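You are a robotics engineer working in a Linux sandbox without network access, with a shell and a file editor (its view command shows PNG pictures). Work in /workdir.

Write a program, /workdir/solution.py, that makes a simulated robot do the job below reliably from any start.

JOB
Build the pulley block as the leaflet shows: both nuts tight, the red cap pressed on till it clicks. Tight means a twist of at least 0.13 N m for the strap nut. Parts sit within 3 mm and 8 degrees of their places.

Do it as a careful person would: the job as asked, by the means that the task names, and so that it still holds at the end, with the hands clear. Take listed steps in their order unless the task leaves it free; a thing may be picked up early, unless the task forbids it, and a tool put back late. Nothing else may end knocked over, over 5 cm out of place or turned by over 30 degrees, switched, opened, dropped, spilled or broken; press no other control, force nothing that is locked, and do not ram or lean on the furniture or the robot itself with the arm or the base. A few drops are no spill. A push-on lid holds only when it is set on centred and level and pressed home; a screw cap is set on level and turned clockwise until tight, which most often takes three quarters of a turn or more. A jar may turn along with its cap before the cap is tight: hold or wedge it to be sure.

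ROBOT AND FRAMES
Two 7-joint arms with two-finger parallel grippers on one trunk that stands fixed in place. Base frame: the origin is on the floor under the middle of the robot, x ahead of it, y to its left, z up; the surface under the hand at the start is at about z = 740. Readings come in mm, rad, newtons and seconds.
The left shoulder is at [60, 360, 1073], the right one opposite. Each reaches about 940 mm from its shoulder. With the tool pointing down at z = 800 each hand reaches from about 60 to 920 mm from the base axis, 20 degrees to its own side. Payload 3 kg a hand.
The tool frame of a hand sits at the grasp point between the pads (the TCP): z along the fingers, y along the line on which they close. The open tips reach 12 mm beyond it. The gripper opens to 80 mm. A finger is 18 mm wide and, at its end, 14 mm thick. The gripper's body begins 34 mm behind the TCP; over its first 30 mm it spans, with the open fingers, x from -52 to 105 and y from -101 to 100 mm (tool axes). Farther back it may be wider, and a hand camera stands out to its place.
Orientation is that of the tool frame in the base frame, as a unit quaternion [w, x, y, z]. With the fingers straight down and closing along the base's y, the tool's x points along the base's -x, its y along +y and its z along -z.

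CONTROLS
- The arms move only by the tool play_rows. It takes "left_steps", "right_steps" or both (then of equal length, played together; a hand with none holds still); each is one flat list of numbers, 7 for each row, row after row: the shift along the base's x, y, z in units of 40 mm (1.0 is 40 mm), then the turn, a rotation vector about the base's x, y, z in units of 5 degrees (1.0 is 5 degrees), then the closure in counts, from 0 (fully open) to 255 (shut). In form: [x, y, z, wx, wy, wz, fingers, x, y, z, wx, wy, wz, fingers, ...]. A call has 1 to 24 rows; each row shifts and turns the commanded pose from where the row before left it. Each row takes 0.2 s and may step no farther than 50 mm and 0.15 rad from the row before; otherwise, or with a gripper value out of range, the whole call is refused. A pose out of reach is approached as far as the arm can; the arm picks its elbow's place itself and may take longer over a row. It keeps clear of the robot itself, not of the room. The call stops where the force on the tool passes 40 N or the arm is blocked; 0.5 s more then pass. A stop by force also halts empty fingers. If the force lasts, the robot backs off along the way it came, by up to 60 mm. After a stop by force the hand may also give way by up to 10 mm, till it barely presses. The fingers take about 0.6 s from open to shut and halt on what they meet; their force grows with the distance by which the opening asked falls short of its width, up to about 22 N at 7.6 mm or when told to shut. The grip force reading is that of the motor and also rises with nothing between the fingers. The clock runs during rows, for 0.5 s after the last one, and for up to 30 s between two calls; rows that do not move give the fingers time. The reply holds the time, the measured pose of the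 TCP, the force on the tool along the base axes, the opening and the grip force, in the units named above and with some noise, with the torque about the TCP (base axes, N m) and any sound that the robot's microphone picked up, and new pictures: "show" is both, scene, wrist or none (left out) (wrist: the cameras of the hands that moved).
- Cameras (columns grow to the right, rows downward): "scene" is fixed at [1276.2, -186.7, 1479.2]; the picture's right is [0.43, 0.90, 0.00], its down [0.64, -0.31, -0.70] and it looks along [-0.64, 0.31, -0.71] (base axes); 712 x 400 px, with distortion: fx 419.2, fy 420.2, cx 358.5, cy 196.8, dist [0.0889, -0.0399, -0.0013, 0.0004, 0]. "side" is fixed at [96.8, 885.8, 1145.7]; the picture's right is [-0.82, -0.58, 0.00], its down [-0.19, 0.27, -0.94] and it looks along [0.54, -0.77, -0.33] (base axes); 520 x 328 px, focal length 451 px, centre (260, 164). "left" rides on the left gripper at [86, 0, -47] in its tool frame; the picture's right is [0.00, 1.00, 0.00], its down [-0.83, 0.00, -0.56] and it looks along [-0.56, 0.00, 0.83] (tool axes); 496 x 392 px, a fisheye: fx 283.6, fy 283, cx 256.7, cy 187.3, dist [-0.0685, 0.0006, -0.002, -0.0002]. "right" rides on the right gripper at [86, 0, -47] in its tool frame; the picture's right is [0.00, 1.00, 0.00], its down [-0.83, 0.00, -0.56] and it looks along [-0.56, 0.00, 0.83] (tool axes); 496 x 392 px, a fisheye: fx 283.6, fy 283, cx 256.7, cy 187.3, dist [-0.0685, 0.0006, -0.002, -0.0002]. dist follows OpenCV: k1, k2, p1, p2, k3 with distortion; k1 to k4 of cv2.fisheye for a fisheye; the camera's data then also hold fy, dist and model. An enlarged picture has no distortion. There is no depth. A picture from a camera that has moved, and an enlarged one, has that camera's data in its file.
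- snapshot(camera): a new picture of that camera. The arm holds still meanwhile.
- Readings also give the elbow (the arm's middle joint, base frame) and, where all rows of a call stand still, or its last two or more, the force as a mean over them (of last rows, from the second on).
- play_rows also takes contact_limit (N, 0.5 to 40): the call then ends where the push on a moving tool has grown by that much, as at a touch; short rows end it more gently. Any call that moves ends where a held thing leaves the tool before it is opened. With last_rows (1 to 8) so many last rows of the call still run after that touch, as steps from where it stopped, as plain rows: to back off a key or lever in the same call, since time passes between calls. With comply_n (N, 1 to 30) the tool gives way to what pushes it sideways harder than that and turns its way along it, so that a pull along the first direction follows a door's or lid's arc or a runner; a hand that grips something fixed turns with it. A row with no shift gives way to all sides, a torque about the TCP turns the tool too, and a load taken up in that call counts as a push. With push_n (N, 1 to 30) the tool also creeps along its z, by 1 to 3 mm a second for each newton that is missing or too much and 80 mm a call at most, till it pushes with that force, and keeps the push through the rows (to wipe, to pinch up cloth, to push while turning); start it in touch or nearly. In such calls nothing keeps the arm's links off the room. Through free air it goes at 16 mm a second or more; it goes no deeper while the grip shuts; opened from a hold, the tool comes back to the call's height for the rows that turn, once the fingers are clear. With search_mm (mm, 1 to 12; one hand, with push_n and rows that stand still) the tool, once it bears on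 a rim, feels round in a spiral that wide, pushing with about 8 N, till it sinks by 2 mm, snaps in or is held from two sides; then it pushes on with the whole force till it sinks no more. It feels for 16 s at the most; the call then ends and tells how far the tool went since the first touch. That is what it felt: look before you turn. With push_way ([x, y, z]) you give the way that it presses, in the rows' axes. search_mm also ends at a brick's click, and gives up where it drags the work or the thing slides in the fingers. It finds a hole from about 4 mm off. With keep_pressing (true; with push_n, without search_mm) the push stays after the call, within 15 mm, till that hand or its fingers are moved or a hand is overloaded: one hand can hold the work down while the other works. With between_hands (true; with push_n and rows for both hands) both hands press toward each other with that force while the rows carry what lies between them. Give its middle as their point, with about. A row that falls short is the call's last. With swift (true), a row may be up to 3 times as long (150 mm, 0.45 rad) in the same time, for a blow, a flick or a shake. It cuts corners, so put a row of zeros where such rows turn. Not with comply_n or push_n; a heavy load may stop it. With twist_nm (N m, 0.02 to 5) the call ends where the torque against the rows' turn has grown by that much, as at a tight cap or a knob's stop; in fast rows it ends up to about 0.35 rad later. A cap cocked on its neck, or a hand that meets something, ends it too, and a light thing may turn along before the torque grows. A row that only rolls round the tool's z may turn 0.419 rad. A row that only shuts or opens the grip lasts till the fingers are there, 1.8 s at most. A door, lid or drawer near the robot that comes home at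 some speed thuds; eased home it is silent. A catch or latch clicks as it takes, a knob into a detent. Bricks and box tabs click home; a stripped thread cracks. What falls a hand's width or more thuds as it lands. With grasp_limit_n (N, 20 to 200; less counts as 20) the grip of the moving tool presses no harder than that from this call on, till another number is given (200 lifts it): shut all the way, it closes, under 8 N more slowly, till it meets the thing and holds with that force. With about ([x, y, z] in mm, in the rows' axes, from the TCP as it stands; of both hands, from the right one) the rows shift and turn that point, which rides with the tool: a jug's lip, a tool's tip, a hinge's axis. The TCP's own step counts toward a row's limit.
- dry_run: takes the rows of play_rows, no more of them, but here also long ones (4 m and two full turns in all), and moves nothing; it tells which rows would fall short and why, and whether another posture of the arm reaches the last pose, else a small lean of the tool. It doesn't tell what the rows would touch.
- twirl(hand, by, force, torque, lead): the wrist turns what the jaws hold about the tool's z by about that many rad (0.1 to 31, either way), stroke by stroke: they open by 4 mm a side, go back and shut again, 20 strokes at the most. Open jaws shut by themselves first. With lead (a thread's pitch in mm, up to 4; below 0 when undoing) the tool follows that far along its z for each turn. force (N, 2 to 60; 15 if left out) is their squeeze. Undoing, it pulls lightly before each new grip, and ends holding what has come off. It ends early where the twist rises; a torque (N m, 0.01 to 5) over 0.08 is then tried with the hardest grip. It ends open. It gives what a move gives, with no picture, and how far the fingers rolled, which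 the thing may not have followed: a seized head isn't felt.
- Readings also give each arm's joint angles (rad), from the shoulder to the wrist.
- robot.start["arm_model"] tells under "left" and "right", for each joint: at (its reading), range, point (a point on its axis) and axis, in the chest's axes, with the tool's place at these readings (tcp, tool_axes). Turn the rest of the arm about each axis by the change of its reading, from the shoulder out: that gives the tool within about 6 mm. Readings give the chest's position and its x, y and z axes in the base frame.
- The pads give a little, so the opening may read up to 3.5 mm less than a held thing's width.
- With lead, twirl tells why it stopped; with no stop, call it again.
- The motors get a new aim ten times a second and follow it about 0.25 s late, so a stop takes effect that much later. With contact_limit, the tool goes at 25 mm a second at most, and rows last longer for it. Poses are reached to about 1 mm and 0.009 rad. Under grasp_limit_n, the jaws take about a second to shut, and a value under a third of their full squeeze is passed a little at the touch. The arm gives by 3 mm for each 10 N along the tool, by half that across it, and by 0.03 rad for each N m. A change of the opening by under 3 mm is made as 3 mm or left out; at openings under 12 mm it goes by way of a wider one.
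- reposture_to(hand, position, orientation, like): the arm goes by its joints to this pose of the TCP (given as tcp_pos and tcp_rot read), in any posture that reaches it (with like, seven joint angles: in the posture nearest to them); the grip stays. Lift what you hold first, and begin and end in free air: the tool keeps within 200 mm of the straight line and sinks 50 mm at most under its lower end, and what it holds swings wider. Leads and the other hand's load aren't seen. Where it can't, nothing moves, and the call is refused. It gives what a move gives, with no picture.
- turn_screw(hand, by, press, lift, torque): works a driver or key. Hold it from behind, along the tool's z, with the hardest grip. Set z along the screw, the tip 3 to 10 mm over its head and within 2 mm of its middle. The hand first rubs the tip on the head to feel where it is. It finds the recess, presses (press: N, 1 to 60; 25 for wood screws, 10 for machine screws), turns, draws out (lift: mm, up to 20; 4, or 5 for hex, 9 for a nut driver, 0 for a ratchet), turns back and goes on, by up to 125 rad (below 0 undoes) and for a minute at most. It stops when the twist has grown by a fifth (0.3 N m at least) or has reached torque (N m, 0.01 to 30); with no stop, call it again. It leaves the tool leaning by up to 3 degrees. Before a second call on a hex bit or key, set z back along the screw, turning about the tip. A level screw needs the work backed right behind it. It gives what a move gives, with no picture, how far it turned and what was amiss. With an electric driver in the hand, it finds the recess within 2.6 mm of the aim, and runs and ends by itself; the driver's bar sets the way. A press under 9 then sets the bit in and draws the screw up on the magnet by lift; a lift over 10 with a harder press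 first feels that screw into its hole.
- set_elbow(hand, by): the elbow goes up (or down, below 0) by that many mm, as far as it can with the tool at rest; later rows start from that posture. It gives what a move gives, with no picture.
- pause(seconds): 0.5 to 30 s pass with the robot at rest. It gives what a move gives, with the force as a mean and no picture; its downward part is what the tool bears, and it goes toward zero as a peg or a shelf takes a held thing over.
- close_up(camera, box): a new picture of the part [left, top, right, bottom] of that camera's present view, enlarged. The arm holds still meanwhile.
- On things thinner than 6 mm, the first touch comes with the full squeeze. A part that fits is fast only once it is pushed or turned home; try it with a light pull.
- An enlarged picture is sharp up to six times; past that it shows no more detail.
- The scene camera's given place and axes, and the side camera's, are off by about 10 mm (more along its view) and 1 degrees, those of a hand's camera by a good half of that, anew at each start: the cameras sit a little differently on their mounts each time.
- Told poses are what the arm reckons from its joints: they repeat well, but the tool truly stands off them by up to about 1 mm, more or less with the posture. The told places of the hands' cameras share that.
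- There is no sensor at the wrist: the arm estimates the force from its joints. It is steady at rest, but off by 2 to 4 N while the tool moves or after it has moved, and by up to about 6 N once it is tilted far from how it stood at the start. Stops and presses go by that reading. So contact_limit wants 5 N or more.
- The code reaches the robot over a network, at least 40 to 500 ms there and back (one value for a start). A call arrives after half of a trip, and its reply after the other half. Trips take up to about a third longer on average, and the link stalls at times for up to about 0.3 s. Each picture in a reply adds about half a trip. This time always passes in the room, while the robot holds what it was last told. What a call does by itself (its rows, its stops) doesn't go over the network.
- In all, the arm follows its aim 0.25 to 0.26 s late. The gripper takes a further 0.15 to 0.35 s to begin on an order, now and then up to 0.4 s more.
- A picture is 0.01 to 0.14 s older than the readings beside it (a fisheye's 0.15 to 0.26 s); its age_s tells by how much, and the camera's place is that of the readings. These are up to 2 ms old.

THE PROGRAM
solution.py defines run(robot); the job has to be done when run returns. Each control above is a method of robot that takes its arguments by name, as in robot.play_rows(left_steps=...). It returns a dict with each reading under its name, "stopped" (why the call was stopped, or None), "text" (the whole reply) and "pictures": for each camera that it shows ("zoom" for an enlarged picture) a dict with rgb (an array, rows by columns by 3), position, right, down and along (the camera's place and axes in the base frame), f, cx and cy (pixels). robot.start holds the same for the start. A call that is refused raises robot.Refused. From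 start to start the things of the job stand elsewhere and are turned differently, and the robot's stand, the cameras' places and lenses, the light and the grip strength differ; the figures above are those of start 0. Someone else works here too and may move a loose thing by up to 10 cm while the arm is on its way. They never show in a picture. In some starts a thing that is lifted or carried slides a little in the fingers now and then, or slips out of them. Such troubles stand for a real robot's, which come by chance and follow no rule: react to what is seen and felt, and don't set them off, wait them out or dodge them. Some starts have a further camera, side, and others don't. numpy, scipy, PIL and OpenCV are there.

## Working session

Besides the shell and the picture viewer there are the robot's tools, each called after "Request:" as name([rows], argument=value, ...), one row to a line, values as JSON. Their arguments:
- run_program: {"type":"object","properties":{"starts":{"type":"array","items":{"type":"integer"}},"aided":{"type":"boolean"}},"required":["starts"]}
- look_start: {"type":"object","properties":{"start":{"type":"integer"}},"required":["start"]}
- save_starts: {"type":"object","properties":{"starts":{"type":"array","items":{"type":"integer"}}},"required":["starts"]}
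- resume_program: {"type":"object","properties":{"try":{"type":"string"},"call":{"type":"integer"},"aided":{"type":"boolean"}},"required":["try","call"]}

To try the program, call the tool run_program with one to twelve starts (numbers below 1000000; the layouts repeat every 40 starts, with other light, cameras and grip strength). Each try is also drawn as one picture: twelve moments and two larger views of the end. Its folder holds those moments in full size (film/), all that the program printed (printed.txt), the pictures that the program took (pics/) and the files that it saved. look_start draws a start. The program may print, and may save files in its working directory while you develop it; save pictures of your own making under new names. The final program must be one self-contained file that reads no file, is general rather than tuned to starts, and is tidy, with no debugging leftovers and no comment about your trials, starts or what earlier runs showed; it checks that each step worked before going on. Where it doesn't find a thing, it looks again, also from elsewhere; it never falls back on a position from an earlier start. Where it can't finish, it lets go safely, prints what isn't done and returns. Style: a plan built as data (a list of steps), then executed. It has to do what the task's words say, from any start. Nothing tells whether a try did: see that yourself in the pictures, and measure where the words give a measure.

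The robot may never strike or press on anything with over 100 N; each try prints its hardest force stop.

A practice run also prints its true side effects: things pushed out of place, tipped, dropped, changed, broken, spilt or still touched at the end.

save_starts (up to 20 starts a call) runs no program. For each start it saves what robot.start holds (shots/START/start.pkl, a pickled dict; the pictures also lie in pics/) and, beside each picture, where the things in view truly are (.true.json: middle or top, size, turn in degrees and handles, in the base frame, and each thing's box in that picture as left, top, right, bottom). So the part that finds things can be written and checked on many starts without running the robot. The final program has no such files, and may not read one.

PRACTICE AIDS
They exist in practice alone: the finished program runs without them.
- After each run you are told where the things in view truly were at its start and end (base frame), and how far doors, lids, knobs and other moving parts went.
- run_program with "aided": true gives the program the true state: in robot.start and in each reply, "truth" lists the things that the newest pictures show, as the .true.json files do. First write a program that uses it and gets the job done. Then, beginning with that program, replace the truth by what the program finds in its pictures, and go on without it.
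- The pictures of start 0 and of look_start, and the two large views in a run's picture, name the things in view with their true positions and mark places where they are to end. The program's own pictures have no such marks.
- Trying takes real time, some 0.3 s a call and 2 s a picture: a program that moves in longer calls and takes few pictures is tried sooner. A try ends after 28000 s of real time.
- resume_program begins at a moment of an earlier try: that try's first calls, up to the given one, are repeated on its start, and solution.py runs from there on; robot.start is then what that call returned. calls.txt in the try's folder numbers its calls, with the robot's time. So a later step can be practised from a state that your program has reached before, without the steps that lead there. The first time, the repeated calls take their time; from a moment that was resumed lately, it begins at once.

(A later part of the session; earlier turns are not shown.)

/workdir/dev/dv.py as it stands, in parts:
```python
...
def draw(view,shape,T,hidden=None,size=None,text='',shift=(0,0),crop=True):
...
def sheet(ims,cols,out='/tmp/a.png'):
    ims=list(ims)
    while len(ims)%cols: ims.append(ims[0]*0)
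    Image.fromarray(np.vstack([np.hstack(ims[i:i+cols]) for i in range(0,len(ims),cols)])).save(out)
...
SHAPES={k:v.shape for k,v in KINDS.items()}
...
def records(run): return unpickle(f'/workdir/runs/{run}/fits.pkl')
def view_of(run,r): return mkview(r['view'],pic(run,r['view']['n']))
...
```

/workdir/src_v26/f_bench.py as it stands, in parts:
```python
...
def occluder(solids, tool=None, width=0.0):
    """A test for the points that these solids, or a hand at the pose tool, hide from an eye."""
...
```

```bash
cd /workdir && ls runs/036_start60 | head -20; awk '/STEP 7 /,/STEP 11 /' runs/036_start60/trace.txt | cut -c1-200; for r in runs/036_*; do echo $r $(grep -h "SEAT .* eye" $r/trace.txt | sed 's/.*SEAT//' | tr '\n' ';'); done
```

```text
calls.txt
film
film.png
fits.pkl
fits0.jpg
fits1.jpg
fits2.jpg
pics
printed.txt
solution.py
trace.txt
 232  476.4 STEP 7 small eye cpu 113 real 1466
 235  485.5      fit examine small eye pic 73 sup 0.63 d [0.1 0.1 0.8] rot [-0.4 -0.1 -0.4]
 235  485.5      fit examine small eye pic 73 sup 0.63 d [0.2 0.1 -0.2] rot [1.8 11.1 -20.9]
 238  492.1      fit there small eye pic 74 sup 0.64 d [-0.3 0.4 0.9] rot [-0.1 -0.0 0.0]
 239  495.1     play_rows r {'contact_limit': 7.0} tcp [761.3 -110.8 764.8] F [0.6 0.5 1.8] w 27.4    
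 240  496.6      shut to 17.3
 240  496.6   take small eye r (761 -111 765 y-20 p-5 r0)->(664 43 811 y89 p6 r0) drop 16 cost 8 sh 1.2 st 678 w 17.3 g 34 
 242  501.5      fit load small eye pic 75 sup 0.68 d [-4.9 2.3 -5.7] rot [-26.4 -4.2 16.1]
 243  501.5      fit pins PINS pic 76 sup 0.68 d [-0.1 -0.3 0.4] rot [0.1 -0.0 6.2]
 243  501.5      base [664.4 -0.2 749.2] 90.2
 247  512.0     play_rows r {'contact_limit': 7.0} tcp [665.3 42.7 812.2] F [0.3 0.2 1.2] w 17.3    
 247  512.0   bring True bottom 49.5 lat [0.8 0.1]
 250  517.6      fit inspect small eye pic 77 sup 0.55 d [0.1 0.4 0.8] rot [-2.4 -0.8 -0.0]
 250  517.6   SEAT small eye [0.1 -0.2 1.5] tilt 2.6 yaw -0.0
 250  517.6 STEP 8 large eye cpu 117 real 1584
 252  522.8      fit examine large eye pic 78 sup 0.55 d [0.4 -0.1 0.1] rot [-1.4 -0.8 -1.1]
 252  522.8      fit examine large eye pic 78 sup 0.55 d [0.4 -0.1 -2.0] rot [-9.1 6.1 123.1]
 254  530.2      fit examine large eye pic 79 sup 0.61 d [0.2 -0.5 0.7] rot [-0.5 -1.1 -0.7]
 254  530.2      fit examine large eye pic 79 sup 0.62 d [0.2 -0.5 -1.4] rot [-8.9 5.0 123.5]
 257  539.0      fit there large eye pic 80 sup 0.61 d [0.7 -0.0 0.2] rot [-0.2 0.1 -0.1]
 260  544.5     play_rows r {'contact_limit': 7.0} tcp [570.8 20.0 764.3] F [0.8 0.7 1.2] w 27.4    
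 261  546.0      shut to 16.7
 261  546.0   take large eye r (569 19 764 y-41 p12 r-1)->(664 -44 812 y105 p6 r0) drop 16 cost 13 sh 1.2 st 556 w 16.7 g 34 
 263  551.9      fit load large eye pic 81 sup 0.53 d [4.2 -2.4 7.2] rot [-23.1 -10.1 13.1]
 264  551.9      fit pins PINS pic 82 sup 0.57 d [0.2 0.8 -0.5] rot [0.1 -0.0 6.0]
 264  551.9      base [664.5 0.6 748.7] 90.1
 270  564.8     play_rows r {'contact_limit': 7.0} tcp [665.0 -43.7 811.5] F [0.5 -1.0 1.5] w 16.4    
 270  564.8   bring True bottom 48.3 lat [-0.2 0.1]
 273  568.9      fit inspect large eye pic 83 sup 0.61 d [-0.1 -0.3 -0.6] rot [6.8 1.5 1.8]
 273  568.9   SEAT large eye [-0.4 -0.9 1.9] tilt 7.0 yaw 1.7
 273  568.9 STEP 9 cheek cpu 123 real 1711
 275  573.2      fit examine cheek pic 84 sup 0.73 d [-0.1 0.6 -1.1] rot [0.6 1.9 -0.2]
 278  578.5      fit there cheek pic 85 sup 0.70 d [0.1 0.2 0.3] rot [-0.3 0.3 -0.1]
 279  581.6     play_rows r {'contact_limit': 7.0} tcp [664.3 -267.3 767.6] F [0.1 -0.9 2.4] w 67.8    
 280  583.6      shut to 58.0
 280  583.6   take cheek r (664 -267 767 y90 p0 r0)->(664 0 812 y90 p0 r0) drop 6 cost 1 sh 1.0 st 532 w 58.0 g 34 
 282  587.7      fit load cheek pic 86 sup 0.62 d [-0.6 0.4 0.3] rot [-27.1 -0.1 -0.0]
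 283  587.7      fit pins PINS pic 87 sup 0.57 d [-0.7 -0.6 0.7] rot [-0.0 0.1 5.8]
 283  587.7      base [663.8 0.0 749.4] 89.9
 286  596.2     play_rows r {'contact_limit': 7.0} tcp [664.8 -0.3 813.8] F [-0.9 0.5 1.2] w 58.0    
 286  596.2   bring True bottom 53.8 lat [0.4 0.1]
 289  603.2      fit inspect cheek pic 88 sup 0.64 d [0.9 -0.8 0.9] rot [-0.4 -0.5 0.2]
 289  603.2   SEAT cheek [-0.8 -1.0 0.9] tilt 0.6 yaw 0.2
 289  603.2 STEP 10 bush cpu 125 real 1807
 292  612.5      fit examine bush pic 89 sup 0.69 d [0.3 -0.1 0.3] rot [0.4 0.4 -2.5]
 295  617.2      fit there bush pic 90 sup 0.78 d [0.2 -0.1 0.2] rot [0.3 0.3 0.0]
 299  624.1     play_rows l {'contact_limit': 7.0} tcp [790.4 110.4 763.7] F [-1.5 -0.9 0.1] w 25.1    
 300  625.5      shut to 14.5
 300  625.5   take bush l (790 110 763 y-45 p0 r0)->(663 0 818 y-75 p0 r0) drop 0 cost 0 sh 1.2 st 692 w 14.5 g 35 
 302  629.5      fit load bush pic 91 sup 0.80 d [-0.0 -0.3 -0.1] rot [26.4 7.1 -0.4]
 303  629.5      fit pins PINS pic 92 sup 0.62 d [1.2 -0.1 -0.6] rot [0.1 0.0 5.8]
 303  629.5      base [665.0 -0.0 748.8] 89.7
 309  641.7     play_rows l {'contact_limit': 7.0} tcp [664.7 0.8 819.1] F [-0.6 0.3 1.4] w 14.3    
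 309  641.7   bring True bottom 55.6 lat [-0.3 0.3]
 312  645.7      fit inspect bush pic 93 sup 0.69 d [-0.6 0.5 1.7] rot [0.4 1.0 -0.8]
 312  645.7   SEAT bush [0.6 0.7 1.7] tilt 1.1 yaw -0.8
 312  645.7 STEP 11 sheave cpu 127 real 1901
runs/036_start57 small eye [-0.1 -0.3 1.8] tilt 5.7 yaw -3.2; large eye [-0.5 -0.1 1.0] tilt 6.2 yaw -0.2;
runs/036_start58 small eye [0.4 -0.7 1.5] tilt 4.5 yaw 0.4; large eye [-0.1 0.0 2.2] tilt 6.7 yaw 0.3;
runs/036_start59 small eye [-0.1 0.0 1.2] tilt 5.6 yaw -0.8; large eye [-0.3 0.2 0.8] tilt 5.7 yaw -0.1;
runs/036_start60 small eye [0.1 -0.2 1.5] tilt 2.6 yaw -0.0; large eye [-0.4 -0.9 1.9] tilt 7.0 yaw 1.7;
runs/036_start61 small eye [-0.1 0.3 1.2] tilt 5.4 yaw -0.1; large eye [-0.4 -0.0 1.4] tilt 5.6 yaw 0.5;
runs/036_start63 small eye [-0.6 -0.0 1.6] tilt 5.5 yaw -0.4; large eye [-0.6 0.3 0.6] tilt 5.7 yaw 5.2; large eye [-0.6 -0.4 1.5] tilt 5.8 yaw 0.5;
runs/036_start64 small eye [0.3 -0.2 1.6] tilt 2.2 yaw 0.1; large eye [-0.8 0.2 1.1] tilt 6.1 yaw 0.1;
runs/036_start65 small eye [0.6 -0.4 0.2] tilt 1.8 yaw 28.1; small eye [0.6 1.1 -0.3] tilt 1.1 yaw -1.3; large eye [-1.1 -0.1 0.8] tilt 6.0 yaw -0.8;
runs/036_start67 small eye [-0.2 0.4 1.3] tilt 5.4 yaw 0.2; large eye [-0.8 -0.4 1.5] tilt 6.2 yaw -0.6;
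runs/036_start68 small eye [0.4 0.1 0.6] tilt 2.8 yaw 0.9; large eye [-0.3 -0.6 1.6] tilt 6.3 yaw 1.5;
runs/036_start69 small eye [0.9 0.5 0.2] tilt 0.6 yaw -0.3; large eye [-0.7 -0.5 0.6] tilt 6.1 yaw 0.0;
runs/036_start70 small eye [-0.2 0.1 2.6] tilt 6.3 yaw -5.3; small eye [1.0 -0.7 2.3] tilt 4.3 yaw -1.1; large eye [-0.8 0.4 1.1] tilt 6.3 yaw -0.2;
```

```bash
cd /workdir && cat src/d_vision.py | sed -n 1,175p; cat dev/dv.py
```

```text
# ---------------------------------------------------------------- pictures

BINS = 8


def camera_pose(picture):
    u, _, vt = np.linalg.svd(np.array([picture["right"], picture["down"], picture["along"]], float).T)
    return pose(picture["position"], u @ vt)


class View:
    """A picture, with the camera's told pose corrected by mount."""

    def __init__(self, picture, mount=np.eye(4)):
        self.told = camera_pose(picture)
        self.pose = self.told @ mount
        self.focal = np.array([picture["f"], picture.get("fy", picture["f"])], float)
        self.centre = np.array([picture["cx"], picture["cy"]], float)
        self.model, self.dist = picture.get("model"), picture.get("dist")
        self.rgb = np.ascontiguousarray(picture["rgb"][..., :3])
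        self.size = np.array(self.rgb.shape[1::-1])
        self.forget()

    @property
    def eye(self):
        return self.pose[:3, 3]

    def project(self, points):
        q = carry(inverse(self.pose), points)
        if self.model == "fisheye":
            r = np.hypot(q[..., 0], q[..., 1]) + 1e-9
            t = np.arctan2(r, q[..., 2])
            flat = q[..., :2] * (t * np.polyval([*self.dist[::-1], 1], t * t) / r)[..., None]
        else:
            flat = q[..., :2] / np.maximum(q[..., 2:], 1e-3)
        return flat * self.focal + self.centre

    def ground(self, pixels, height):
        """Where the rays of these pixels of an enlarged picture meet a level plane."""
        rays = np.c_[(pixels - self.centre) / self.focal, np.ones(len(pixels))] @ self.pose[:3, :3].T
        return self.eye + rays * (height - self.eye[2]) / np.minimum(rays[:, 2:], -1e-3)

    def inside(self, pixels, border=2):
        return ((pixels > border) & (pixels < self.size - 1 - border)).all(-1)

    def rates(self, points):
        """How the pixels of these points move with them: an array of 2 x 3 matrices."""
        here = self.project(points)
        return np.stack([self.project(points + 0.01 * axis) - here for axis in np.eye(3)], -1) / 0.01

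    def scale(self, point):
        """Pixels for each mm at this point."""
        return float(np.linalg.svd(self.rates(np.array([point], float))[0], compute_uv=False)[1])

    def colours(self, points):
        pixels = self.project(points).astype(np.float32)
        flat = pixels.reshape(-1, pixels.shape[-2], 2)
        return cv2.remap(self.rgb, flat, None, cv2.INTER_LINEAR).reshape(*pixels.shape[:-1], 3)

    def gradients(self):
        """The structure tensor of the log colours (trace, and the doubled direction as a vector), in units of grain."""
        if self.slopes is None:
            image = cv2.GaussianBlur(np.log(self.rgb.astype(np.float32) + 30), (0, 0), 1.0)
            gx, gy = (cv2.Scharr(image, cv2.CV_32F, dx, 1 - dx, scale=1 / 32) for dx in (1, 0))
            tensor = np.dstack([(gx * gx + gy * gy).sum(2), (gx * gx - gy * gy).sum(2), 2 * (gx * gy).sum(2)])
            self.slopes = tensor / max(12 * float(np.median(tensor[..., 0])), 4e-4)
        return self.slopes

    def forget(self):
        self.slopes = self.layers = None

    def ridges(self):
        """Thin edges: how sure each is, and the direction across it."""
        tensor = self.gradients()
        power = np.hypot(tensor[..., 1], tensor[..., 2])
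        way = np.arctan2(tensor[..., 2], tensor[..., 1]) / 2
        grid = np.dstack(np.meshgrid(*(np.arange(n, dtype=np.float32) for n in self.size)))
        step = np.dstack([np.cos(way), np.sin(way)])
        sure = power / (power + 1)
        for sign in (1, -1):
            sure *= power >= cv2.remap(power, grid + sign * step, None, cv2.INTER_LINEAR)
        return sure, way

    def edge_maps(self, shrink):
        """For each direction, how near an edge of that direction is (0 to 255), at 1 / shrink of the resolution."""
        if self.layers is None:
            sure, way = self.ridges()
            self.layers = [(255 * sure * np.cos(way - k * np.pi / BINS) ** 12).astype(np.uint8) for k in range(BINS)]
        maps = [cv2.dilate(layer, np.ones((shrink, shrink), np.uint8))[::shrink, ::shrink] for layer in self.layers]
        return np.array([np.maximum(layer, cv2.dilate(layer, np.ones((3, 3), np.uint8)) // 3 * 2) for layer in maps])


def model_edges(view, shape, T, hidden=None):
    """The model's edge points that this view should show, with their pixels and the normals there."""
    points, tangents = shape.edges(carry(inverse(T), view.eye))
    points, tangents = carry(T, points), tangents @ T[:3, :3].T
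    if hidden is not None:
        keep = ~hidden(view.eye, points)
        points, tangents = points[keep], tangents[keep]
    pixels = view.project(points)
    along = unit(view.project(points + 0.01 * tangents) - pixels)
    return points, pixels, np.c_[-along[:, 1], along[:, 0]]


def spot(view, shape, guesses, reach, hidden=None, grain=0.4):
    """Slides the model's edges over the picture, up to reach from each guess; (score, pose), the best first."""
    scale = view.scale(carry(guesses[0], shape.middle))
    shrink = max(1, int(round(grain * scale)))
    far = int(np.ceil(reach * scale / shrink))
    pad = 2 * far + 1
    maps = np.pad(view.edge_maps(shrink), ((0, 0), (pad, pad), (pad, pad)))
    windows = np.lib.stride_tricks.sliding_window_view(maps, (pad, pad), (1, 2))
    found = []
    for T in guesses:
        _, pixels, normals = model_edges(view, shape, T, hidden)
        if len(pixels) < 12:
            continue
        some = np.linspace(0, len(pixels) - 1, min(len(pixels), 160)).astype(int)
        corner = np.clip(np.round(pixels[some] / shrink).astype(int) + pad - far, 0, np.array(windows.shape[2:0:-1]) - 1)
        bins = np.round(np.arctan2(normals[some, 1], normals[some, 0]) / np.pi * BINS).astype(int) % BINS
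        score = windows[bins, corner[:, 1], corner[:, 0]].sum(0, np.uint16) / (255 * len(some))
        row, column = np.unravel_index(score.argmax(), score.shape)
        found.append((float(score.max()), T, (np.array([column, row]) - far) * shrink))
    return sorted(found, key=lambda item: -item[0])


def slid(view, T, point, shift, normal=UP):
    """T moved across normal so that the picture of point moves by shift."""
    target = view.project(point) + shift
    moved = np.array(point, float)
    for _ in range(3):
        rates = np.vstack([view.rates(moved[None])[0], normal])
        moved += np.linalg.solve(rates, np.r_[target - view.project(moved), 0])
    return shifted(T, moved - point)


def crests(view, pixels, normals, reach):
    """Offsets along each normal, and how surely a like-turned edge lies at each."""
    steps = np.arange(-reach, reach + 1, dtype=float)
    line = (pixels[:, None] + normals[:, None] * steps[:, None]).astype(np.float32)
    tensor = cv2.remap(view.gradients(), line, None, cv2.INTER_LINEAR)
    doubled = np.c_[normals[:, 0] ** 2 - normals[:, 1] ** 2, 2 * normals[:, 0] * normals[:, 1]]
    aligned = np.maximum((tensor[..., 1:] * doubled[:, None]).sum(-1), 0)
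    height = np.sqrt(aligned)
    before, here, after = height[:, :-2], height[:, 1:-1], height[:, 2:]
    power = aligned[:, 1:-1]
    sure = ((here > before) & (here >= after)) * power / (power + 1) * (power / (tensor[:, 1:-1, 0] + 1e-6)) ** 2
    return steps[1:-1] + np.clip(0.5 * (after - before) / (2 * here - before - after + 1e-9), -0.5, 0.5), sure


@dataclass
class Fit:
    """A pose, with the pixels of the model's edge points, the directions across them and how surely each is shown."""
    pose: np.ndarray
    edges: np.ndarray = field(default_factory=lambda: np.zeros((1, 4)))
    scale: float = 1.0
    mount: np.ndarray = None

    @property
    def support(self):
        return self.edges[:, 3].mean()

    @property
    def weakest(self):
        """The support in the direction that has least."""
        shares = np.cos(self.edges[:, 2] - np.arange(BINS)[:, None] * np.pi / BINS) ** 4
        return (shares @ self.edges[:, 3] / shares.sum(1)).min()

    @property
    def evidence(self):
        """How much of the picture's edges the pose explains; model edges that lie together count once."""
        pixels = self.edges[:, :2]
        crowding = KDTree(pixels).query_ball_point(pixels, 1.2 * self.scale, return_length=True)
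        return ((self.edges[:, 3] - 0.25) / crowding).sum()

from kit import *
import pickle
from PIL import Image
def load(run):
    L=pickle.load(open(f'/workdir/runs/{run}/log.pkl','rb')); D={}
    for tag,r in L:
        if tag and r.get('pictures'): D.setdefault(tag,[]).append(list(r['pictures'].values())[0])
    return D
def draw(view,shape,T,hidden=None,size=None,text='',shift=(0,0),crop=True):
    _,px,_=model_edges(view,shape,T,hidden); px=px+shift
    im=view.rgb.copy(); k=1.0; o=np.zeros(2)
    if size:
        if crop and len(px):
            lo,hi=px.min(0),px.max(0); c=(lo+hi)/2; r=(hi-lo).max()*0.62+3
        else: c=view.size/2; r=view.size.max()/2
        k=size/2/r; o=c-r
        im=cv2.warpAffine(im,np.array([[k,0,-o[0]*k],[0,k,-o[1]*k]]),(size,size),flags=cv2.INTER_CUBIC)
    for p in (px-o)*k: cv2.circle(im,tuple(np.round(p*16).astype(int)),14,(255,0,255),-1,cv2.LINE_AA,4)
    im=np.ascontiguousarray(im[::-1,::-1]); 
    for i,t in enumerate(text.split('\n')): cv2.putText(im,t,(3,14+15*i),0,0.45,(255,255,0),1,cv2.LINE_AA)
    return im
def sheet(ims,cols,out='/tmp/a.png'):
    ims=list(ims)
    while len(ims)%cols: ims.append(ims[0]*0)
    Image.fromarray(np.vstack([np.hstack(ims[i:i+cols]) for i in range(0,len(ims),cols)])).save(out)
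np.set_printoptions(precision=2,suppress=True,linewidth=160)
def loadviews(run):
    out=[]
    for tag,d,T,tool,w in pickle.load(open(f'/workdir/runs/{run}/views.pkl','rb')):
        v=View.__new__(View); v.__dict__=d|{'layers':None}; out.append((tag,v,T,tool,w))
    return out
def ortho(v,c,r,n=480,ax=((-1,0,0),(0,-1,0)),grid=2,label=2):
    t=(np.arange(n)-n/2+.5)*2*r/n
    P=np.array(c,float)+t[:,None,None]*np.array(ax[0])+t[None,:,None]*np.array(ax[1])
    uv=v.project(P).astype(np.float32); im=cv2.remap(v.rgb,uv,None,cv2.INTER_CUBIC)
    im=(255*(im/255.)**0.7).astype(np.uint8); ov=im.copy()
    for g in np.arange(-(r//grid)*grid,r,grid):
        x=int(round(g/(2*r)*n+n/2-.5)); cv2.line(ov,(x,0),(x,n),(0,255,255),1); cv2.line(ov,(0,x),(n,x),(0,255,255),1)
        if round(g/grid)%label==0: cv2.putText(im,'%g'%g,(x+1,10),0,.35,(255,255,255)); cv2.putText(im,'%g'%g,(1,x-1),0,.35,(255,255,255))
    return cv2.addWeighted(im,.8,ov,.2,0)
def survey_log(run):
    L=pickle.load(open(f'/workdir/runs/{run}/log.pkl','rb'))
    M={l[1]:l[2] for l in L if l[0]=='fit'}; B={l[1]:l[3] for l in L if l[0]=='fit'}
    cal={s:[View(l[2],M[s]) for l in L if l[0]=='cal' and l[1]==s] for s in M}
    tiles=[]
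    for l in L:
        if l[0]=='tile': v=View(l[2],M[l[1]]); v.side=l[1]; v.truth=l[4]; v.tool=l[3]; tiles.append(v)
    return cal,tiles,B,M,L
def survey_data(run):
    C=pickle.load(open('/workdir/dev/cals.pkl','rb'))[run]
    L=pickle.load(open(f'/workdir/runs/{run}/log.pkl','rb'))
    tiles=[]
    for l in L:
        if l[0]=='tile': v=View(l[2],C[l[1]][0]); v.side=l[1]; v.tool=l[3]; tiles.append(v)
    a,b=C['left'][1],C['right'][1]
    mat=pose([*(a[:2,3]+b[:2,3])/2,749],about(UP,(heading(a[:3,0])+heading(b[:3,0]))/2-90))
    return tiles,mat
SHAPES={k:v.shape for k,v in KINDS.items()}
def unpickle(path):
    out=[]; f=open(path,'rb')
    while True:
        try: out.append(pickle.load(f))
        except EOFError: return out
def mkview(d,rgb=None):
    v=View.__new__(View); v.__dict__=dict(d); v.rgb=cv2.imdecode(d['png'],1) if rgb is None else rgb; v.forget(); return v
def saved(run): return [(r[0],mkview(r[1]),*r[2:]) for r in unpickle(f'/workdir/runs/{run}/views.pkl')]
def crop(view,point,r,size=200,text=''):
    c=view.project(point); R=r*view.scale(point); k=size/2/R; o=c-R
    im=cv2.warpAffine(view.rgb,np.array([[k,0,-o[0]*k],[0,k,-o[1]*k]]),(size,size),flags=cv2.INTER_CUBIC); im=np.ascontiguousarray(im[::-1,::-1])
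    for i,t in enumerate(text.split('\n')): cv2.putText(im,t,(3,14+15*i),0,0.45,(255,255,0),1,cv2.LINE_AA)
    return im
def tiles_of(run):
    import os
    if os.path.exists(f'/workdir/runs/{run}/views.pkl') and run>='024':
        R=[r for r in saved(run) if r[0]=='tile']; return [r[1] for r in R],R[0][2]
    return survey_data(run)
import glob
def pic(run,n):
    fs=sorted(glob.glob(f'/workdir/runs/{run}/pics/*_zoom.png'),key=lambda p:int(p.split('/')[-1].split('_')[0])); return np.array(Image.open(fs[n-1]).convert('RGB'))
def records(run): return unpickle(f'/workdir/runs/{run}/fits.pkl')
def view_of(run,r): return mkview(r['view'],pic(run,r['view']['n']))
def bench_rec(run):
    r=[r for r in records(run) if r['ctx']=='bench'][0]; b=Bench(r['mat']); b.loose=[Part(n,p) for n,p in r['parts']]; return b
```

```bash
cd /workdir && for r in runs/036_*; do echo $r $(awk '/STEP square/,0' $r/trace.txt | grep -h "PLATES \[" | sed 's/.*PLATES//' | tr '\n' ';'); done; awk '/STEP square/,0' runs/036_start70/trace.txt | cut -c1-190; grep -n "STEP" runs/036_start60/trace.txt | tail -8; sed -n '/^ 45[5-9]\|^ 46[0-9]\|^ 47[0-5]/p' runs/036_start58/trace.txt | cut -c1-200
```

```text
runs/036_start57 [-1.5 -0.3 0.3] -4.3; [0.5 -0.5 -0.1] -0.5;
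runs/036_start58 [-0.4 -0.9 -0.2] -5.7; [-0.8 -0.5 -0.2] -0.2;
runs/036_start59 [0.5 -1.3 -0.4] -5.9; [1.4 -1.6 -0.3] -0.4; [1.3 -1.3 -0.2] -0.2; [0.8 -0.8 0.1] -0.2;
runs/036_start60 [0.2 -1.0 -0.1] -6.1; [-0.3 -1.3 -0.1] -0.1;
runs/036_start61 [0.5 -0.1 0.0] -3.5; [0.7 -0.6 -0.4] -0.4;
runs/036_start63 [-0.8 -0.6 0.2] -3.9; [-0.1 0.6 -0.0] 0.2;
runs/036_start64 [-0.7 -0.7 -0.4] -4.0; [-0.3 0.1 -1.1] -0.8;
runs/036_start65 [-0.2 -1.0 -1.2] -5.8; [0.1 -0.5 -0.6] -0.1;
runs/036_start67 [-0.1 -1.3 0.6] -6.0; [-0.1 0.2 0.9] -0.3;
runs/036_start68 [-0.1 -1.7 -0.3] -5.4; [0.2 -0.5 -0.4] -0.0;
runs/036_start69 [0.2 -0.6 -0.3] -6.0; [0.5 0.1 -0.4] -0.8;
runs/036_start70 [1.6 -0.4 -0.5] -4.0; [1.1 -1.5 -0.1] -0.1; [0.8 -1.3 -0.1] -0.3; [1.2 -1.1 0.0] 0.0;
 590 1487.0 STEP square real 7226
 592 1490.4      fit plates PLATES pic 156 sup 0.66 d [1.7 -0.5 -0.5] rot [0.2 0.1 4.0]
 592 1490.4   PLATES [1.6 -0.4 -0.5] -4.0
 592 1490.4   LEAD HOME cheek
 596 1501.7      fit there cheek pic 157 sup 0.75 d [-0.7 -0.7 0.2] rot [-0.6 -0.5 0.3]
 600 1509.4     play_rows r {'contact_limit': 7.0} tcp [717.3 49.6 830.2] F [-0.5 -1.5 0.3] w 68.1    
 601 1511.4      shut to 58.0
 601 1511.4   take cheek r (716 49 830 y86 p0 r0)->(715 49 830 y90 p0 r0) drop 0 cost 1 sh 1.0 st 687 w 58.0 g 34 
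 602 1513.3     play_rows r {'contact_limit': 7.0} tcp [716.1 49.3 830.1] F [1.5 -1.9 1.3] w 58.0    
 605 1518.0      fit plates PLATES pic 158 sup 0.63 d [1.1 -1.5 -0.1] rot [-0.0 0.0 7.9]
 605 1518.0   PLATES [1.1 -1.5 -0.1] -0.1
 605 1518.0   LEAD HOME cheek
 608 1523.0      fit there cheek pic 159 sup 0.78 d [-0.4 -0.0 0.2] rot [-0.4 0.0 0.1]
 610 1527.4     play_rows r {'contact_limit': 7.0} tcp [716.4 48.2 831.0] F [0.2 -0.6 1.3] w 67.9    
 611 1529.4      shut to 58.0
 611 1529.4   take cheek r (716 48 830 y89 p0 r0)->(715 49 830 y90 p0 r0) drop 0 cost 0 sh 1.0 st 686 w 58.0 g 34 
 612 1530.8     play_rows r {'contact_limit': 7.0} tcp [716.2 48.4 830.9] F [0.6 -4.3 1.6] w 58.0    
 615 1535.4      fit plates PLATES pic 160 sup 0.64 d [0.8 -1.2 -0.1] rot [-0.0 -0.0 7.7]
 615 1535.4   PLATES [0.8 -1.3 -0.1] -0.3
 615 1535.4   LEAD HOME cheek
 618 1540.4      fit there cheek pic 161 sup 0.76 d [0.2 0.0 0.1] rot [-0.3 -0.3 0.2]
 622 1547.2     play_rows r {'contact_limit': 7.0} tcp [716.3 48.2 830.4] F [-1.9 -0.4 1.6] w 67.9    
 623 1549.0      shut to 58.0
 623 1549.0   take cheek r (716 48 830 y89 p0 r0)->(715 49 830 y90 p0 r0) drop 0 cost 0 sh 1.0 st 686 w 58.0 g 34 
 624 1550.5     play_rows r {'contact_limit': 7.0} tcp [716.4 48.3 830.5] F [-1.4 -4.3 2.1] w 58.0    
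 627 1555.2      fit plates PLATES pic 162 sup 0.63 d [1.2 -1.1 0.0] rot [-0.0 -0.0 8.0]
 627 1555.2   PLATES [1.2 -1.1 0.0] 0.0
262: 352  718.9 STEP 13 spacer cpu 131 real 2117
275: 368  747.6 STEP 14 cheek cpu 133 real 2187
288: 388  785.1 STEP 15 strap cpu 135 real 2278
301: 404  814.7 STEP 16 nut cpu 138 real 2376
335: 443 1069.3 STEP 17 nut cpu 165 real 5162
360: 469 1280.9 STEP 18 washer cpu 169 real 6798
373: 488 1312.8 STEP 19 cap cpu 170 real 6952
403: 525 1384.2 STEP square real 7360
 455  799.1      fit there cheek pic 123 sup 0.63 d [0.0 -0.7 1.4] rot [-0.4 -1.2 -0.5]
 459  804.9     play_rows r {'contact_limit': 7.0} tcp [593.1 -198.1 765.1] F [0.5 -0.7 -0.6] w 68.5    
 460  806.6      shut to 57.0
 460  806.6   take cheek r (593 -197 765 y90 p2 r3)->(614 -27 833 y89 p0 r0) drop 0 cost 9 sh 0.6 st 489 w 57.0 g 29 
 462  810.4      fit load cheek pic 124 sup 0.34 d [-0.6 -3.4 10.0] rot [-26.6 -0.9 0.2]
 464  813.1      fit load cheek pic 125 sup 0.33 d [-0.4 -3.5 10.1] rot [-26.6 -0.2 0.3]
 466  815.8      fit load cheek pic 126 sup 0.34 d [-1.0 -3.8 9.8] rot [-26.6 -0.9 0.3]
 466  815.8   bring False bottom 134.8 lat [-59.7 0.2]
 466  815.8   SET ASIDE cheek
 468  821.2     play_rows r {'contact_limit': 7.0} tcp [505.4 215.4 780.1] F [0.9 -1.1 0.5] w 0.0 STOP:stopped in row 1 (right hand): the held thing left the tool; the commanded pose is now the measur
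 468  821.2 LOST in check_hold [525 205 770]
 471  829.6      seen nut 0.16 [462 212 760] tilt 90 pic 127
 471  829.6      seen strap 0.32 [462 244 754] tilt 11 pic 127
 471  829.6      seen nut 0.16 [463 204 760] tilt 90 pic 127
 471  829.6      seen cheek 0.77 [529 202 752] tilt 0 pic 127
 471  829.6 survey done; missing {} cpu 135
 473  833.2      fit examine cheek pic 128 sup 0.72 d [0.9 -0.0 0.0] rot [1.4 -0.3 0.6]
```

```bash
cd /workdir && sed -n 175,250p src/d_vision.py; cat src/g_finding.py
```

```text
def best_founded(fits):
    return max(fits, key=lambda fit: fit.evidence)


def fit_edges(views, shape, T, spread, shifts=None, hidden=None, mount_spread=None, widths=(0.7, 0.5, 0.35, 0.25)):
    """Fits the pose to the edges in the views.

    spread is the doubt in T (three lengths, three angles in degrees, about the shape's middle). Each view may sit
    a little off, as the arm's told pose does; with mount_spread the camera's mount is fitted as well.
    """
    start = centre = T @ pose(shape.middle)
    to_origin = pose(-shape.middle)
    shifts = np.zeros((len(views), 2)) if shifts is None else np.array(shifts, float)
    scales = [view.scale(centre[:3, 3]) for view in views]
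    mount = first_mount = inverse(views[0].told) @ views[0].pose
    to_radians = np.repeat([1, np.pi / 180], 3)
    doubt = np.r_[spread * to_radians, (mount_spread or [1e-4] * 6) * to_radians, np.repeat(scales, 2) * 0.12]
    finest = [max(0.1, 0.9 / scale) for scale in scales]
    for width in [*widths, 0.17, 0.12, 0, 0, 0]:
        error = np.r_[offset_from(start, centre), offset_from(first_mount, mount), shifts.ravel()]
        normal_matrix, pull = np.diag(doubt ** -2.0), -error / doubt ** 2
        edges = []
        for k, (view, scale) in enumerate(zip(views, scales)):
            points, pixels, normals = model_edges(view, shape, centre @ to_origin, hidden)
            pixels = pixels + shifts[k]
            keep = view.inside(pixels)
            if keep.sum() < 8:
                return Fit(T)
            points, pixels, normals = points[keep], pixels[keep], normals[keep]
            sigma = max(width, finest[k]) * scale
            offsets, sure = crests(view, pixels, normals, int(3 * sigma) + 2)
            weights = sure * np.exp(-0.5 * (offsets / sigma) ** 2)
            total = weights.sum(1)
            target = (weights * offsets).sum(1) / (total + 1e-9)
            shown = (sure * np.exp(-0.125 * (offsets / sigma) ** 2)).max(1)
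            edges.append(np.c_[pixels, np.arctan2(normals[:, 1], normals[:, 0]), shown])
            rate = np.einsum("nij,ni->nj", view.rates(points), normals)
            rows = np.zeros((len(points), len(doubt)))
            rows[:, :6] = np.c_[rate, np.cross(points - centre[:3, 3], rate)]
            rows[:, 6:12] = -np.c_[rate @ view.told[:3, :3], np.cross(points - view.eye, rate) @ view.told[:3, :3]]
            rows[:, 12 + 2 * k:14 + 2 * k] = normals
            weight = total / (total + 0.15) / (1.5 * sigma) ** 2
            normal_matrix += rows.T @ (rows * weight[:, None])
            pull += rows.T @ (weight * target)
        step = np.linalg.solve(normal_matrix, pull)
        centre = twisted(centre, step[:6])
        shifts += step[12:].reshape(-1, 2)
        if mount_spread:
            mount = twisted(mount, step[6:12])
            for view in views:
                view.pose = view.told @ mount
    return Fit(centre @ to_origin, np.vstack(edges), scales[0], mount)


def fit_mount(views, shape, T, reach):
    """Fits the camera's mount to views from several sides of one fixed thing, whose height is known."""
    middle, seen = carry(T, shape.middle), []
    for view in views:
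        sight = unit(middle - view.eye)
        guesses = [shifted(T, depth * sight) for depth in np.arange(-reach, reach + 1, 6)]
        _, guess, shift = spot(view, shape, guesses, reach, grain=1.2)[0]
        seen.append(carry(slid(view, guess, carry(guess, shape.middle), shift, sight), shape.middle) - middle)
    rows = np.vstack([np.c_[np.eye(3), -view.pose[:3, :3]] for view in views] + [np.diag([0, 0, 9, 0.2, 0.2, 0.2])])
    solved = np.linalg.lstsq(rows, np.r_[np.ravel(seen), np.zeros(6)], rcond=None)[0]
    T = shifted(T, solved[:3] * [1, 1, 0])
    for view in views:
        view.pose = view.pose @ pose(solved[3:])
    shifts = [spot(view, shape, [T], 4, grain=0.8)[0][2] for view in views]
    return fit_edges(views, shape, T, [5, 5, 0.08, 0.3, 0.3, 2], shifts, mount_spread=[5, 5, 5, 0.7, 0.7, 0.7],
                     widths=(1.5, 1.5, 1, 1, 0.7, 0.5, 0.35, 0.25))



# ---------------------------------------------------------------- finding things

SURE, CERTAIN = 0.55, 0.64  # the scores from which a part counts as recognised, and is no longer doubted


def greenness(colours):
    logs = np.log(colours.astype(np.float32) + 10)
    return logs[..., 1] - logs[..., 0]


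def find_mat(views):
    """The pose of the mat, and how well a green patch of its size fills it (1 at best)."""
    cell, best = 5.0, (None, -1.0)
    flat = np.dstack(np.meshgrid(np.arange(150, 1250, cell), np.arange(-800, 800, cell), 0)).reshape(320, -1, 3)
    size = tuple(int(2 * half / cell) for half in MAT_HALF)
    for yaw in np.arange(-21, 22, 1.5):
        grid, green = carry(pose((0, 0, MAT_TOP), about(UP, yaw)), flat), []
        for view in views:
            pixels = view.project(grid)
            shown = view.inside(pixels) & (np.linalg.norm((pixels - view.centre) / view.focal, axis=-1) < 0.9)
            green.append(np.where(shown, np.clip(8 * greenness(view.colours(grid)), -1, 1), np.nan))
        filled = cv2.blur(np.nan_to_num(np.fmax.reduce(green)), size, borderType=cv2.BORDER_CONSTANT)
        at = np.unravel_index(filled.argmax(), filled.shape)
        best = max(best, (pose(grid[at], about(UP, yaw)), float(filled[at])), key=lambda item: item[1])
    return best


def silhouette(view, hulls):
    mask = np.zeros(view.size[::-1], np.uint8)
    for hull in hulls:
        pixels = view.project(hull)
        if view.inside(pixels, -100).any():
            outline = cv2.convexHull(np.clip(pixels, -2000, 2000).astype(np.int32))
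            cv2.fillConvexPoly(mask, outline, 1)
            cv2.polylines(mask, [outline], True, 1, int(3 * view.scale(hull.mean(0))) + 1)
    return mask > 0


def knots(view, bench):
    """Where edges of all directions crowd that no known thing explains: (strength, view, pixel)."""
    scale = view.scale(view.ground(view.size[None] / 2, MAT_TOP)[0])
    sure, way = view.ridges()
    bare = cv2.erode(np.uint8(cv2.GaussianBlur(greenness(view.rgb), (0, 0), 1) > 0.1), np.ones((5, 5))) > 0
    sure = sure * ((sure > 0.35) & ~bare & ~silhouette(view, bench.hulls(bench.solids())))
    spread = cv2.GaussianBlur(np.dstack([sure, sure * np.cos(2 * way), sure * np.sin(2 * way)]), (0, 0), 5 * scale)
    crowd = scale * (spread[..., 0] - np.hypot(spread[..., 1], spread[..., 2]))
    pixels = np.argwhere((crowd > 0.08) & (crowd >= cv2.dilate(crowd, np.ones((21, 21)))))[:, ::-1]
    x, y = carry(inverse(bench.mat), view.ground(pixels, MAT_TOP))[:, :2].T
    on_leaflet = (x > LEAFLET[0, 3] + 5) & (np.abs(y) < LEAFLET_SIZE[0] + 0.25 * (x - LEAFLET[0, 3]) + 15)
    margin = np.minimum(pixels, view.size - pixels).min(1) / scale
    near = np.linalg.norm(view.ground(pixels, MAT_TOP) - view.eye, axis=1) < 340
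    keep = (margin > 8) & (x > KNOWN[0, 0]) & (x < KNOWN[1, 0]) & near & ~on_leaflet
    view.forget()
    return [(crowd[pixel[1], pixel[0]] * min(1, room / 40), view, pixel) for pixel, room in zip(pixels[keep], margin[keep])]


def resting_poses(kind, point, floor, leaning=False):
    """The ways in which a part may lie with its middle over point; with leaning, also propped up on something."""
    lies, poses = [(tilt, 0) for tilt in kind.rests], []
    if leaning and kind.round:
        lies = [(tilt, 0) for tilt in np.arange(0, 91 if kind.flips else 181, 22.5)]
    elif leaning and not kind.flat:
        lies += [(-15, 0), (20, 0), (0, -22), (0, 22)]
    for tilt, roll in lies:
        count = max(int(np.ceil(36 * np.sin(np.radians(tilt)))), 1) if kind.round else 36
        twofold = kind.flat or kind.round and kind.flips and tilt == 90
        for yaw in np.arange(0, 180 if twofold else 360, 360 / count):
            R = about(UP, yaw) @ about((0, 1, 0), tilt) @ about((1, 0, 0), roll)
            poses.append(pose([*(point - R @ kind.shape.middle)[:2], floor - (kind.shape.skin @ R[2]).min()], R))
    return poses


def colour_fits(view, part, hidden=None):
    inner = carry(part.pose, part.shape.skin + 0.12 * (part.shape.middle - part.shape.skin))
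    shown = ~hidden(view.eye, inner) if hidden else np.ones(len(inner), bool)
    if not shown.any():
        return False
    colours = view.colours(inner[shown][None])[0] + 5.0
    red, green, blue = np.median(colours, 0)
    return {"red": red > 1.8 * green and blue > 0.6 * green,
            "teak": 1.1 * green < red < 2.4 * green,
            "brass": np.percentile(colours[:, 2] / colours[:, 1], 25) < 0.68 and 0.9 * green < red < 2.1 * green,
            "pale": blue > 0.55 * red and 0.8 * green < red < 1.45 * green,
            "black": blue > 0.5 * green and red < 1.7 * green and green < 130}[part.kind.colour]


def grounded(view, part, bench, reach):
    """One view tells a part's tilt and distance least surely, so one that all but lies square on something is laid so."""
    part = part.plain()
    if part.kind.round and abs(wrap(part.tilt, 90)) < 5.5:
        part = part.squared()
    level = part.kind.flat and np.abs(part.pose[2, :2] * part.shape.high[:2]).max() < 2.2
    if level:
        part = part.turned(about(UP, heading(part.pose[:3, 0])))
    slides = np.arange(-reach, reach, 0.2)[:, None] * unit(part.middle - view.eye)
    skins = carry(part.pose, part.shape.skin) + slides[:, None]
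    on_floor = np.abs((skins[..., 2] - bench.support(skins)).min(1)) < 0.15
    on_rests = np.abs(skins[..., 2].min(1) - MAT_TOP - REST_HEIGHT) < 0.15
    slides = slides[level & (on_floor | on_rests) if part.kind.flat else on_floor]
    return replace(part, pose=shifted(part.pose, min(slides, key=np.linalg.norm, default=0)))


def align(view, shape, guesses, reach, spread, hidden=None, tries=1):
    """The shape fitted to the view from the best few of these guesses, which may be off by reach."""
    grain = shape.radius / 25 if reach > 8 else 0.35
    widths = [width for width in (2, 1.4, 1, 0.7, 0.5, 0.35) if width < 1.2 * grain + 0.3]
    fits = []
    for score, T, shift in spot(view, shape, guesses, reach, hidden, grain)[:tries]:
        if reach > 8:
            T, shift = slid(view, T, carry(T, shape.middle), shift), (0, 0)
        if score > 0.12:
            fits.append(fit_edges([view], shape, T, spread, [shift], hidden, widths=widths))
    return best_founded(fits or [Fit(guesses[0])])


def locate(view, kind, guesses, reach, spread, hidden=None, tries=1):
    """The same for a part; one whose ends differ is tried the other way round as well."""
    fit = align(view, kind.shape, guesses, reach, spread, hidden, tries)
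    if kind.flips or fit.support < 0.25:
        return fit
    return best_founded([fit, align(view, kind.shape, [fit.pose @ kind.over], 4, spread, hidden)])


def match(view, name, guesses, reach, spread, hidden=None, tries=1):
    """A part fitted to the view and scored. Straight lines support one direction only, so they score low."""
    fit = locate(view, KINDS[name], guesses, reach, spread, hidden, tries)
    part = Part(name, fit.pose, 0.0, fit.evidence)
    if fit.support > 0.25:
        points, pixels, _ = model_edges(view, part.shape, part.pose)
        shown = (view.inside(pixels) & ~(hidden(view.eye, points) if hidden else np.False_)).mean()
        colour = 0.1 * (part.kind.colour == "red") if colour_fits(view, part, hidden) else -0.3
        part.score = min(fit.support, fit.weakest + 0.15) - 0.8 * (1 - shown) ** 1.5 + colour
    return part


def surest(parts):
    return max(parts, key=lambda part: part.score)


def identify(view, point, bench, close):
    """The part that best explains the edges round this point; in a close view, missing ones are tried leaning too."""
    floor, found = float(bench.floor(point)), []
    screens = bench.stack(bench.built) if np.linalg.norm(point - bench.base[:3, 3]) < 130 else []
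    screens += [(MAT, bench.mat)] * (floor < MAT_TOP)
    for name in sorted({step.name for step in PLAN[len(bench.built):]}):
        kind, thorough = KINDS[name], close and name in bench.missing()
        found.append(match(view, name, resting_poses(kind, point, floor, thorough), kind.shape.radius + 2,
                           [3, 3, 4, 4, 4, 8], occluder(screens) if screens else None, 3 if thorough else 1))
    # A piece of a larger thing may look like a small one, so among the sure ones the larger wins.
    return grounded(view, max(found, key=lambda part: part.score + (part.score > SURE) * part.shape.radius / 100), bench, 6)


def admit(part, bench):
    """Adds a part to the bench if one of its kind is missing, or in place of one that is less sure."""
    mistaken = any(other.name == part.name and np.linalg.norm(other.middle - part.middle) < 12 for other in bench.gone)
    if part.score < (CERTAIN if mistaken else SURE) or any(overlap(part, other) for other in bench.loose + bench.fitted()):
        return False
    if part.name not in bench.missing():
        rival = min(bench.named(part.name), key=lambda other: other.score)
        if rival.score > min(part.score - 0.05, CERTAIN):
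            return False
        bench.loose.remove(rival)
    bench.loose.append(part)
    return True


def recognise(views, bench, close=False):
    """Adds the missing parts that the views show to the bench; returns the places of what stays unexplained."""
    queue = sorted((knot for view in views for knot in knots(view, bench)), key=lambda knot: -knot[0])
    doubts, last = [], None
    while queue and (bench.missing() or any(part.score < CERTAIN for part in bench.loose)):
        _, view, pixel = queue.pop(0)
        point = view.ground(pixel[None], bench.floor(view.ground(pixel[None], MAT_TOP + 7)[0]) + 7)[0]
        near = [other for _, place, other in doubts if np.linalg.norm(point - place) < 18]
        if view in near or len(near) > 1 or bench.taken(point):
            continue
        if last not in (None, view):
            last.forget()
        last, part = view, identify(view, point, bench, close)
        if admit(part, bench):
            hulls = [carry(part.pose, hull) for hull in part.shape.hulls]
            masks = {other: silhouette(other, hulls) for other in views}
            queue = [knot for knot in [(0, view, pixel)] + queue if not masks[knot[1]][knot[2][1], knot[2][0]]]
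        else:
            doubts.append((part.score, part.middle if part.score > 0.45 else point, view))
    places = []
    for _, point, _ in sorted(doubts, key=lambda doubt: -doubt[0]):
        if not bench.taken(point) and all(np.linalg.norm(point - other) > 25 for other in places):
            places.append(point)
    return places


def recognise_on_block(view, bench):
    """Adds the missing parts that lie on the block to the bench."""
    points = carry(bench.base, [(x, y, PIN_TOP) for x in range(-60, 61, 24) for y in (-22, 0, 22)])
    hidden = occluder(bench.stack(bench.built))
    for name in bench.missing():
        found = [match(view, name, resting_poses(KINDS[name], point, floor, leaning=True), 16, [3, 3, 4, 4, 4, 8], hidden)
                 for point, floor in zip(points, bench.support(points))]
        for part in sorted(found, key=lambda part: -part.evidence):
            if name in bench.missing():
                admit(grounded(view, part, bench, 6), bench)


def gap_between(a, b):
    """Roughly the distance between two parts, below zero if they overlap."""
    return min(one.shape.gap(carry(inverse(one.pose) @ other.pose, other.shape.skin)).min() for one, other in ((a, b), (b, a)))


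def overlap(a, b):
    return gap_between(a, b) < -2.5 or np.linalg.norm(a.middle - b.middle) < 10
```

```bash
cd /workdir && cat > /tmp/t.py <<'E'
from dv import *
run='036_start58'
ims=[]
for r in records(run):
    if r['ctx'] in('load','there','examine') and r['view']['n'] in (122,123,124,126):
        v=view_of(run,r); hid=occluder([(SHAPES.get(n) or globals()[n],T) for n,T in r['hidden'][0]],*r['hidden'][1:])
        ims.append(draw(v,SHAPES[r['shape']],r['pose'],hid,size=480,text='%d %.2f'%(v.n,r['support']),crop=False))
sheet(ims[-4:],2)
E
PYTHONPATH=dev ./py /tmp/t.py; sed -n '/^ 4[34][0-9]\|^ 45[0-5]/p' runs/036_start58/trace.txt | cut -c1-200
```

```text
 430  757.2      fit examine spacer pic 117 sup 0.65 d [-1.8 1.9 1.0] rot [0.8 0.5 1.0]
 430  757.2      fit examine spacer pic 117 sup 0.64 d [-1.8 1.8 0.9] rot [0.9 0.5 1.3]
 433  761.1      fit there spacer pic 118 sup 0.76 d [-0.5 -0.1 0.6] rot [-0.0 0.1 1.0]
 437  766.8     play_rows l {'contact_limit': 7.0} tcp [493.2 206.6 763.3] F [1.3 -1.4 -0.5] w 25.9    
 438  768.1      shut to 17.0
 438  768.1   take spacer l (493 206 763 y-59 p0 r0)->(614 -93 817 y-90 p0 r0) drop 0 cost 0 sh 1.2 st 386 w 17.0 g 29 
 440  772.2      fit load spacer pic 119 sup 0.84 d [-0.3 1.2 0.2] rot [27.6 -1.6 0.3]
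 441  772.2      fit pins PINS pic 120 sup 0.72 d [-0.5 0.3 0.5] rot [-0.0 -0.0 6.0]
 441  772.2      base [614.4 -49.3 749.1] 90.0
 446  781.7     play_rows l {'contact_limit': 7.0} tcp [614.9 -94.7 818.6] F [1.7 -1.2 -0.5] w 16.6    
 446  781.7   bring True bottom 55.3 lat [0.1 -0.3]
 449  785.3      fit inspect spacer pic 121 sup 0.65 d [0.5 0.2 0.4] rot [0.6 0.1 3.0]
 449  785.3   SEAT spacer [0.3 -0.4 0.4] tilt 0.6 yaw 3.0
 449  785.3 STEP 14 cheek cpu 131 real 2343
 452  794.1      fit examine cheek pic 122 sup 0.75 d [-2.4 2.3 1.0] rot [2.6 3.7 0.1]
 455  799.1      fit there cheek pic 123 sup 0.63 d [0.0 -0.7 1.4] rot [-0.4 -1.2 -0.5]Traceback (most recent call last):
  File "/tmp/t.py", line 1, in <module>
    from dv import *
  File "/workdir/dev/dv.py", line 1, in <module>
    from kit import *
  File "/workdir/kit.py", line 12, in <module>
    import cv2
ModuleNotFoundError: No module named 'cv2'
```

View /tmp/a.png

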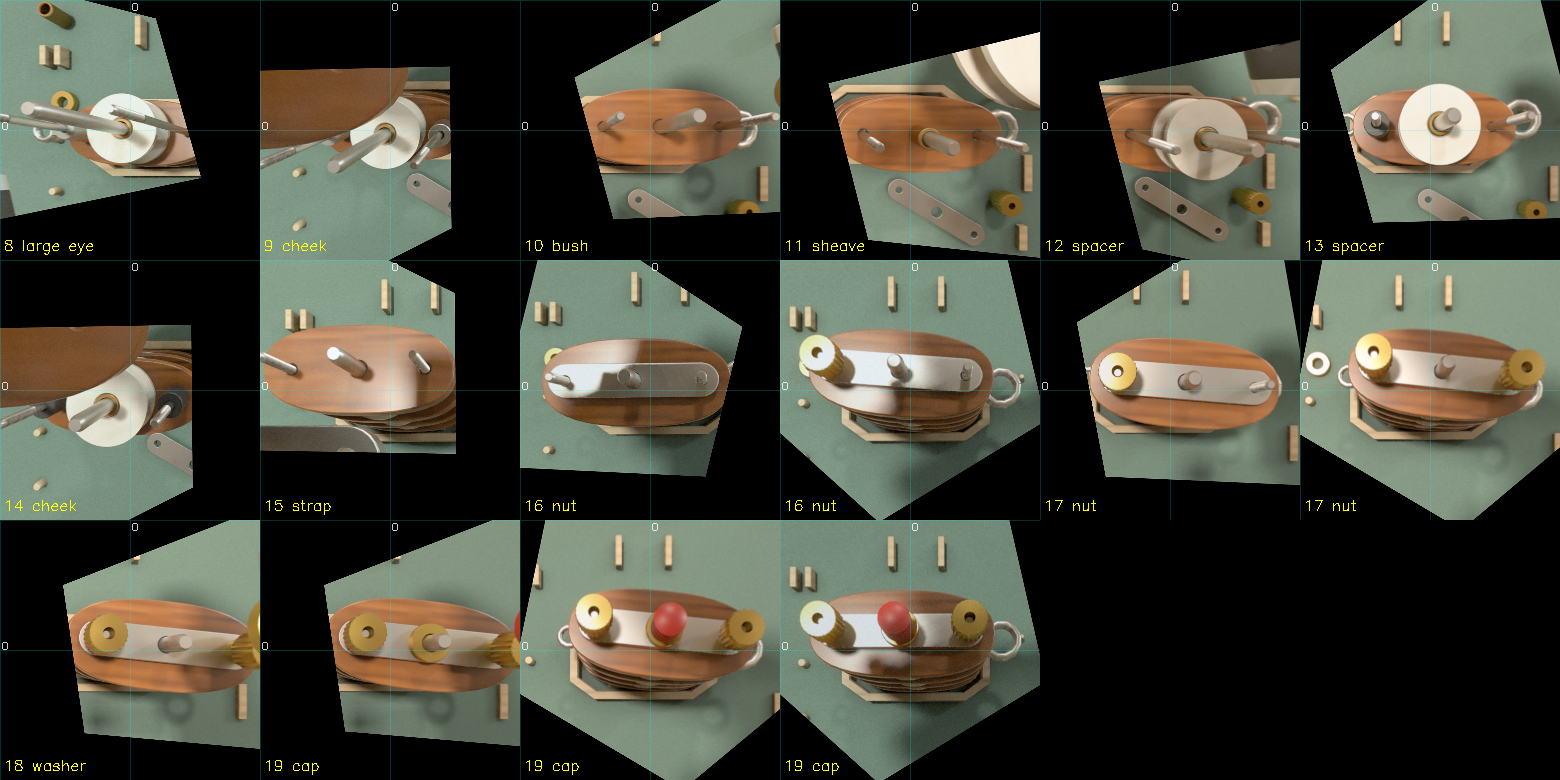

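```bash
cd /workdir && cat py; ./py /tmp/t.py && echo ok
```

```text
#!/bin/bash
PYTHONPATH=/workdir:/workdir/dev:$PYTHONPATH exec python3 "$@"
ok
```

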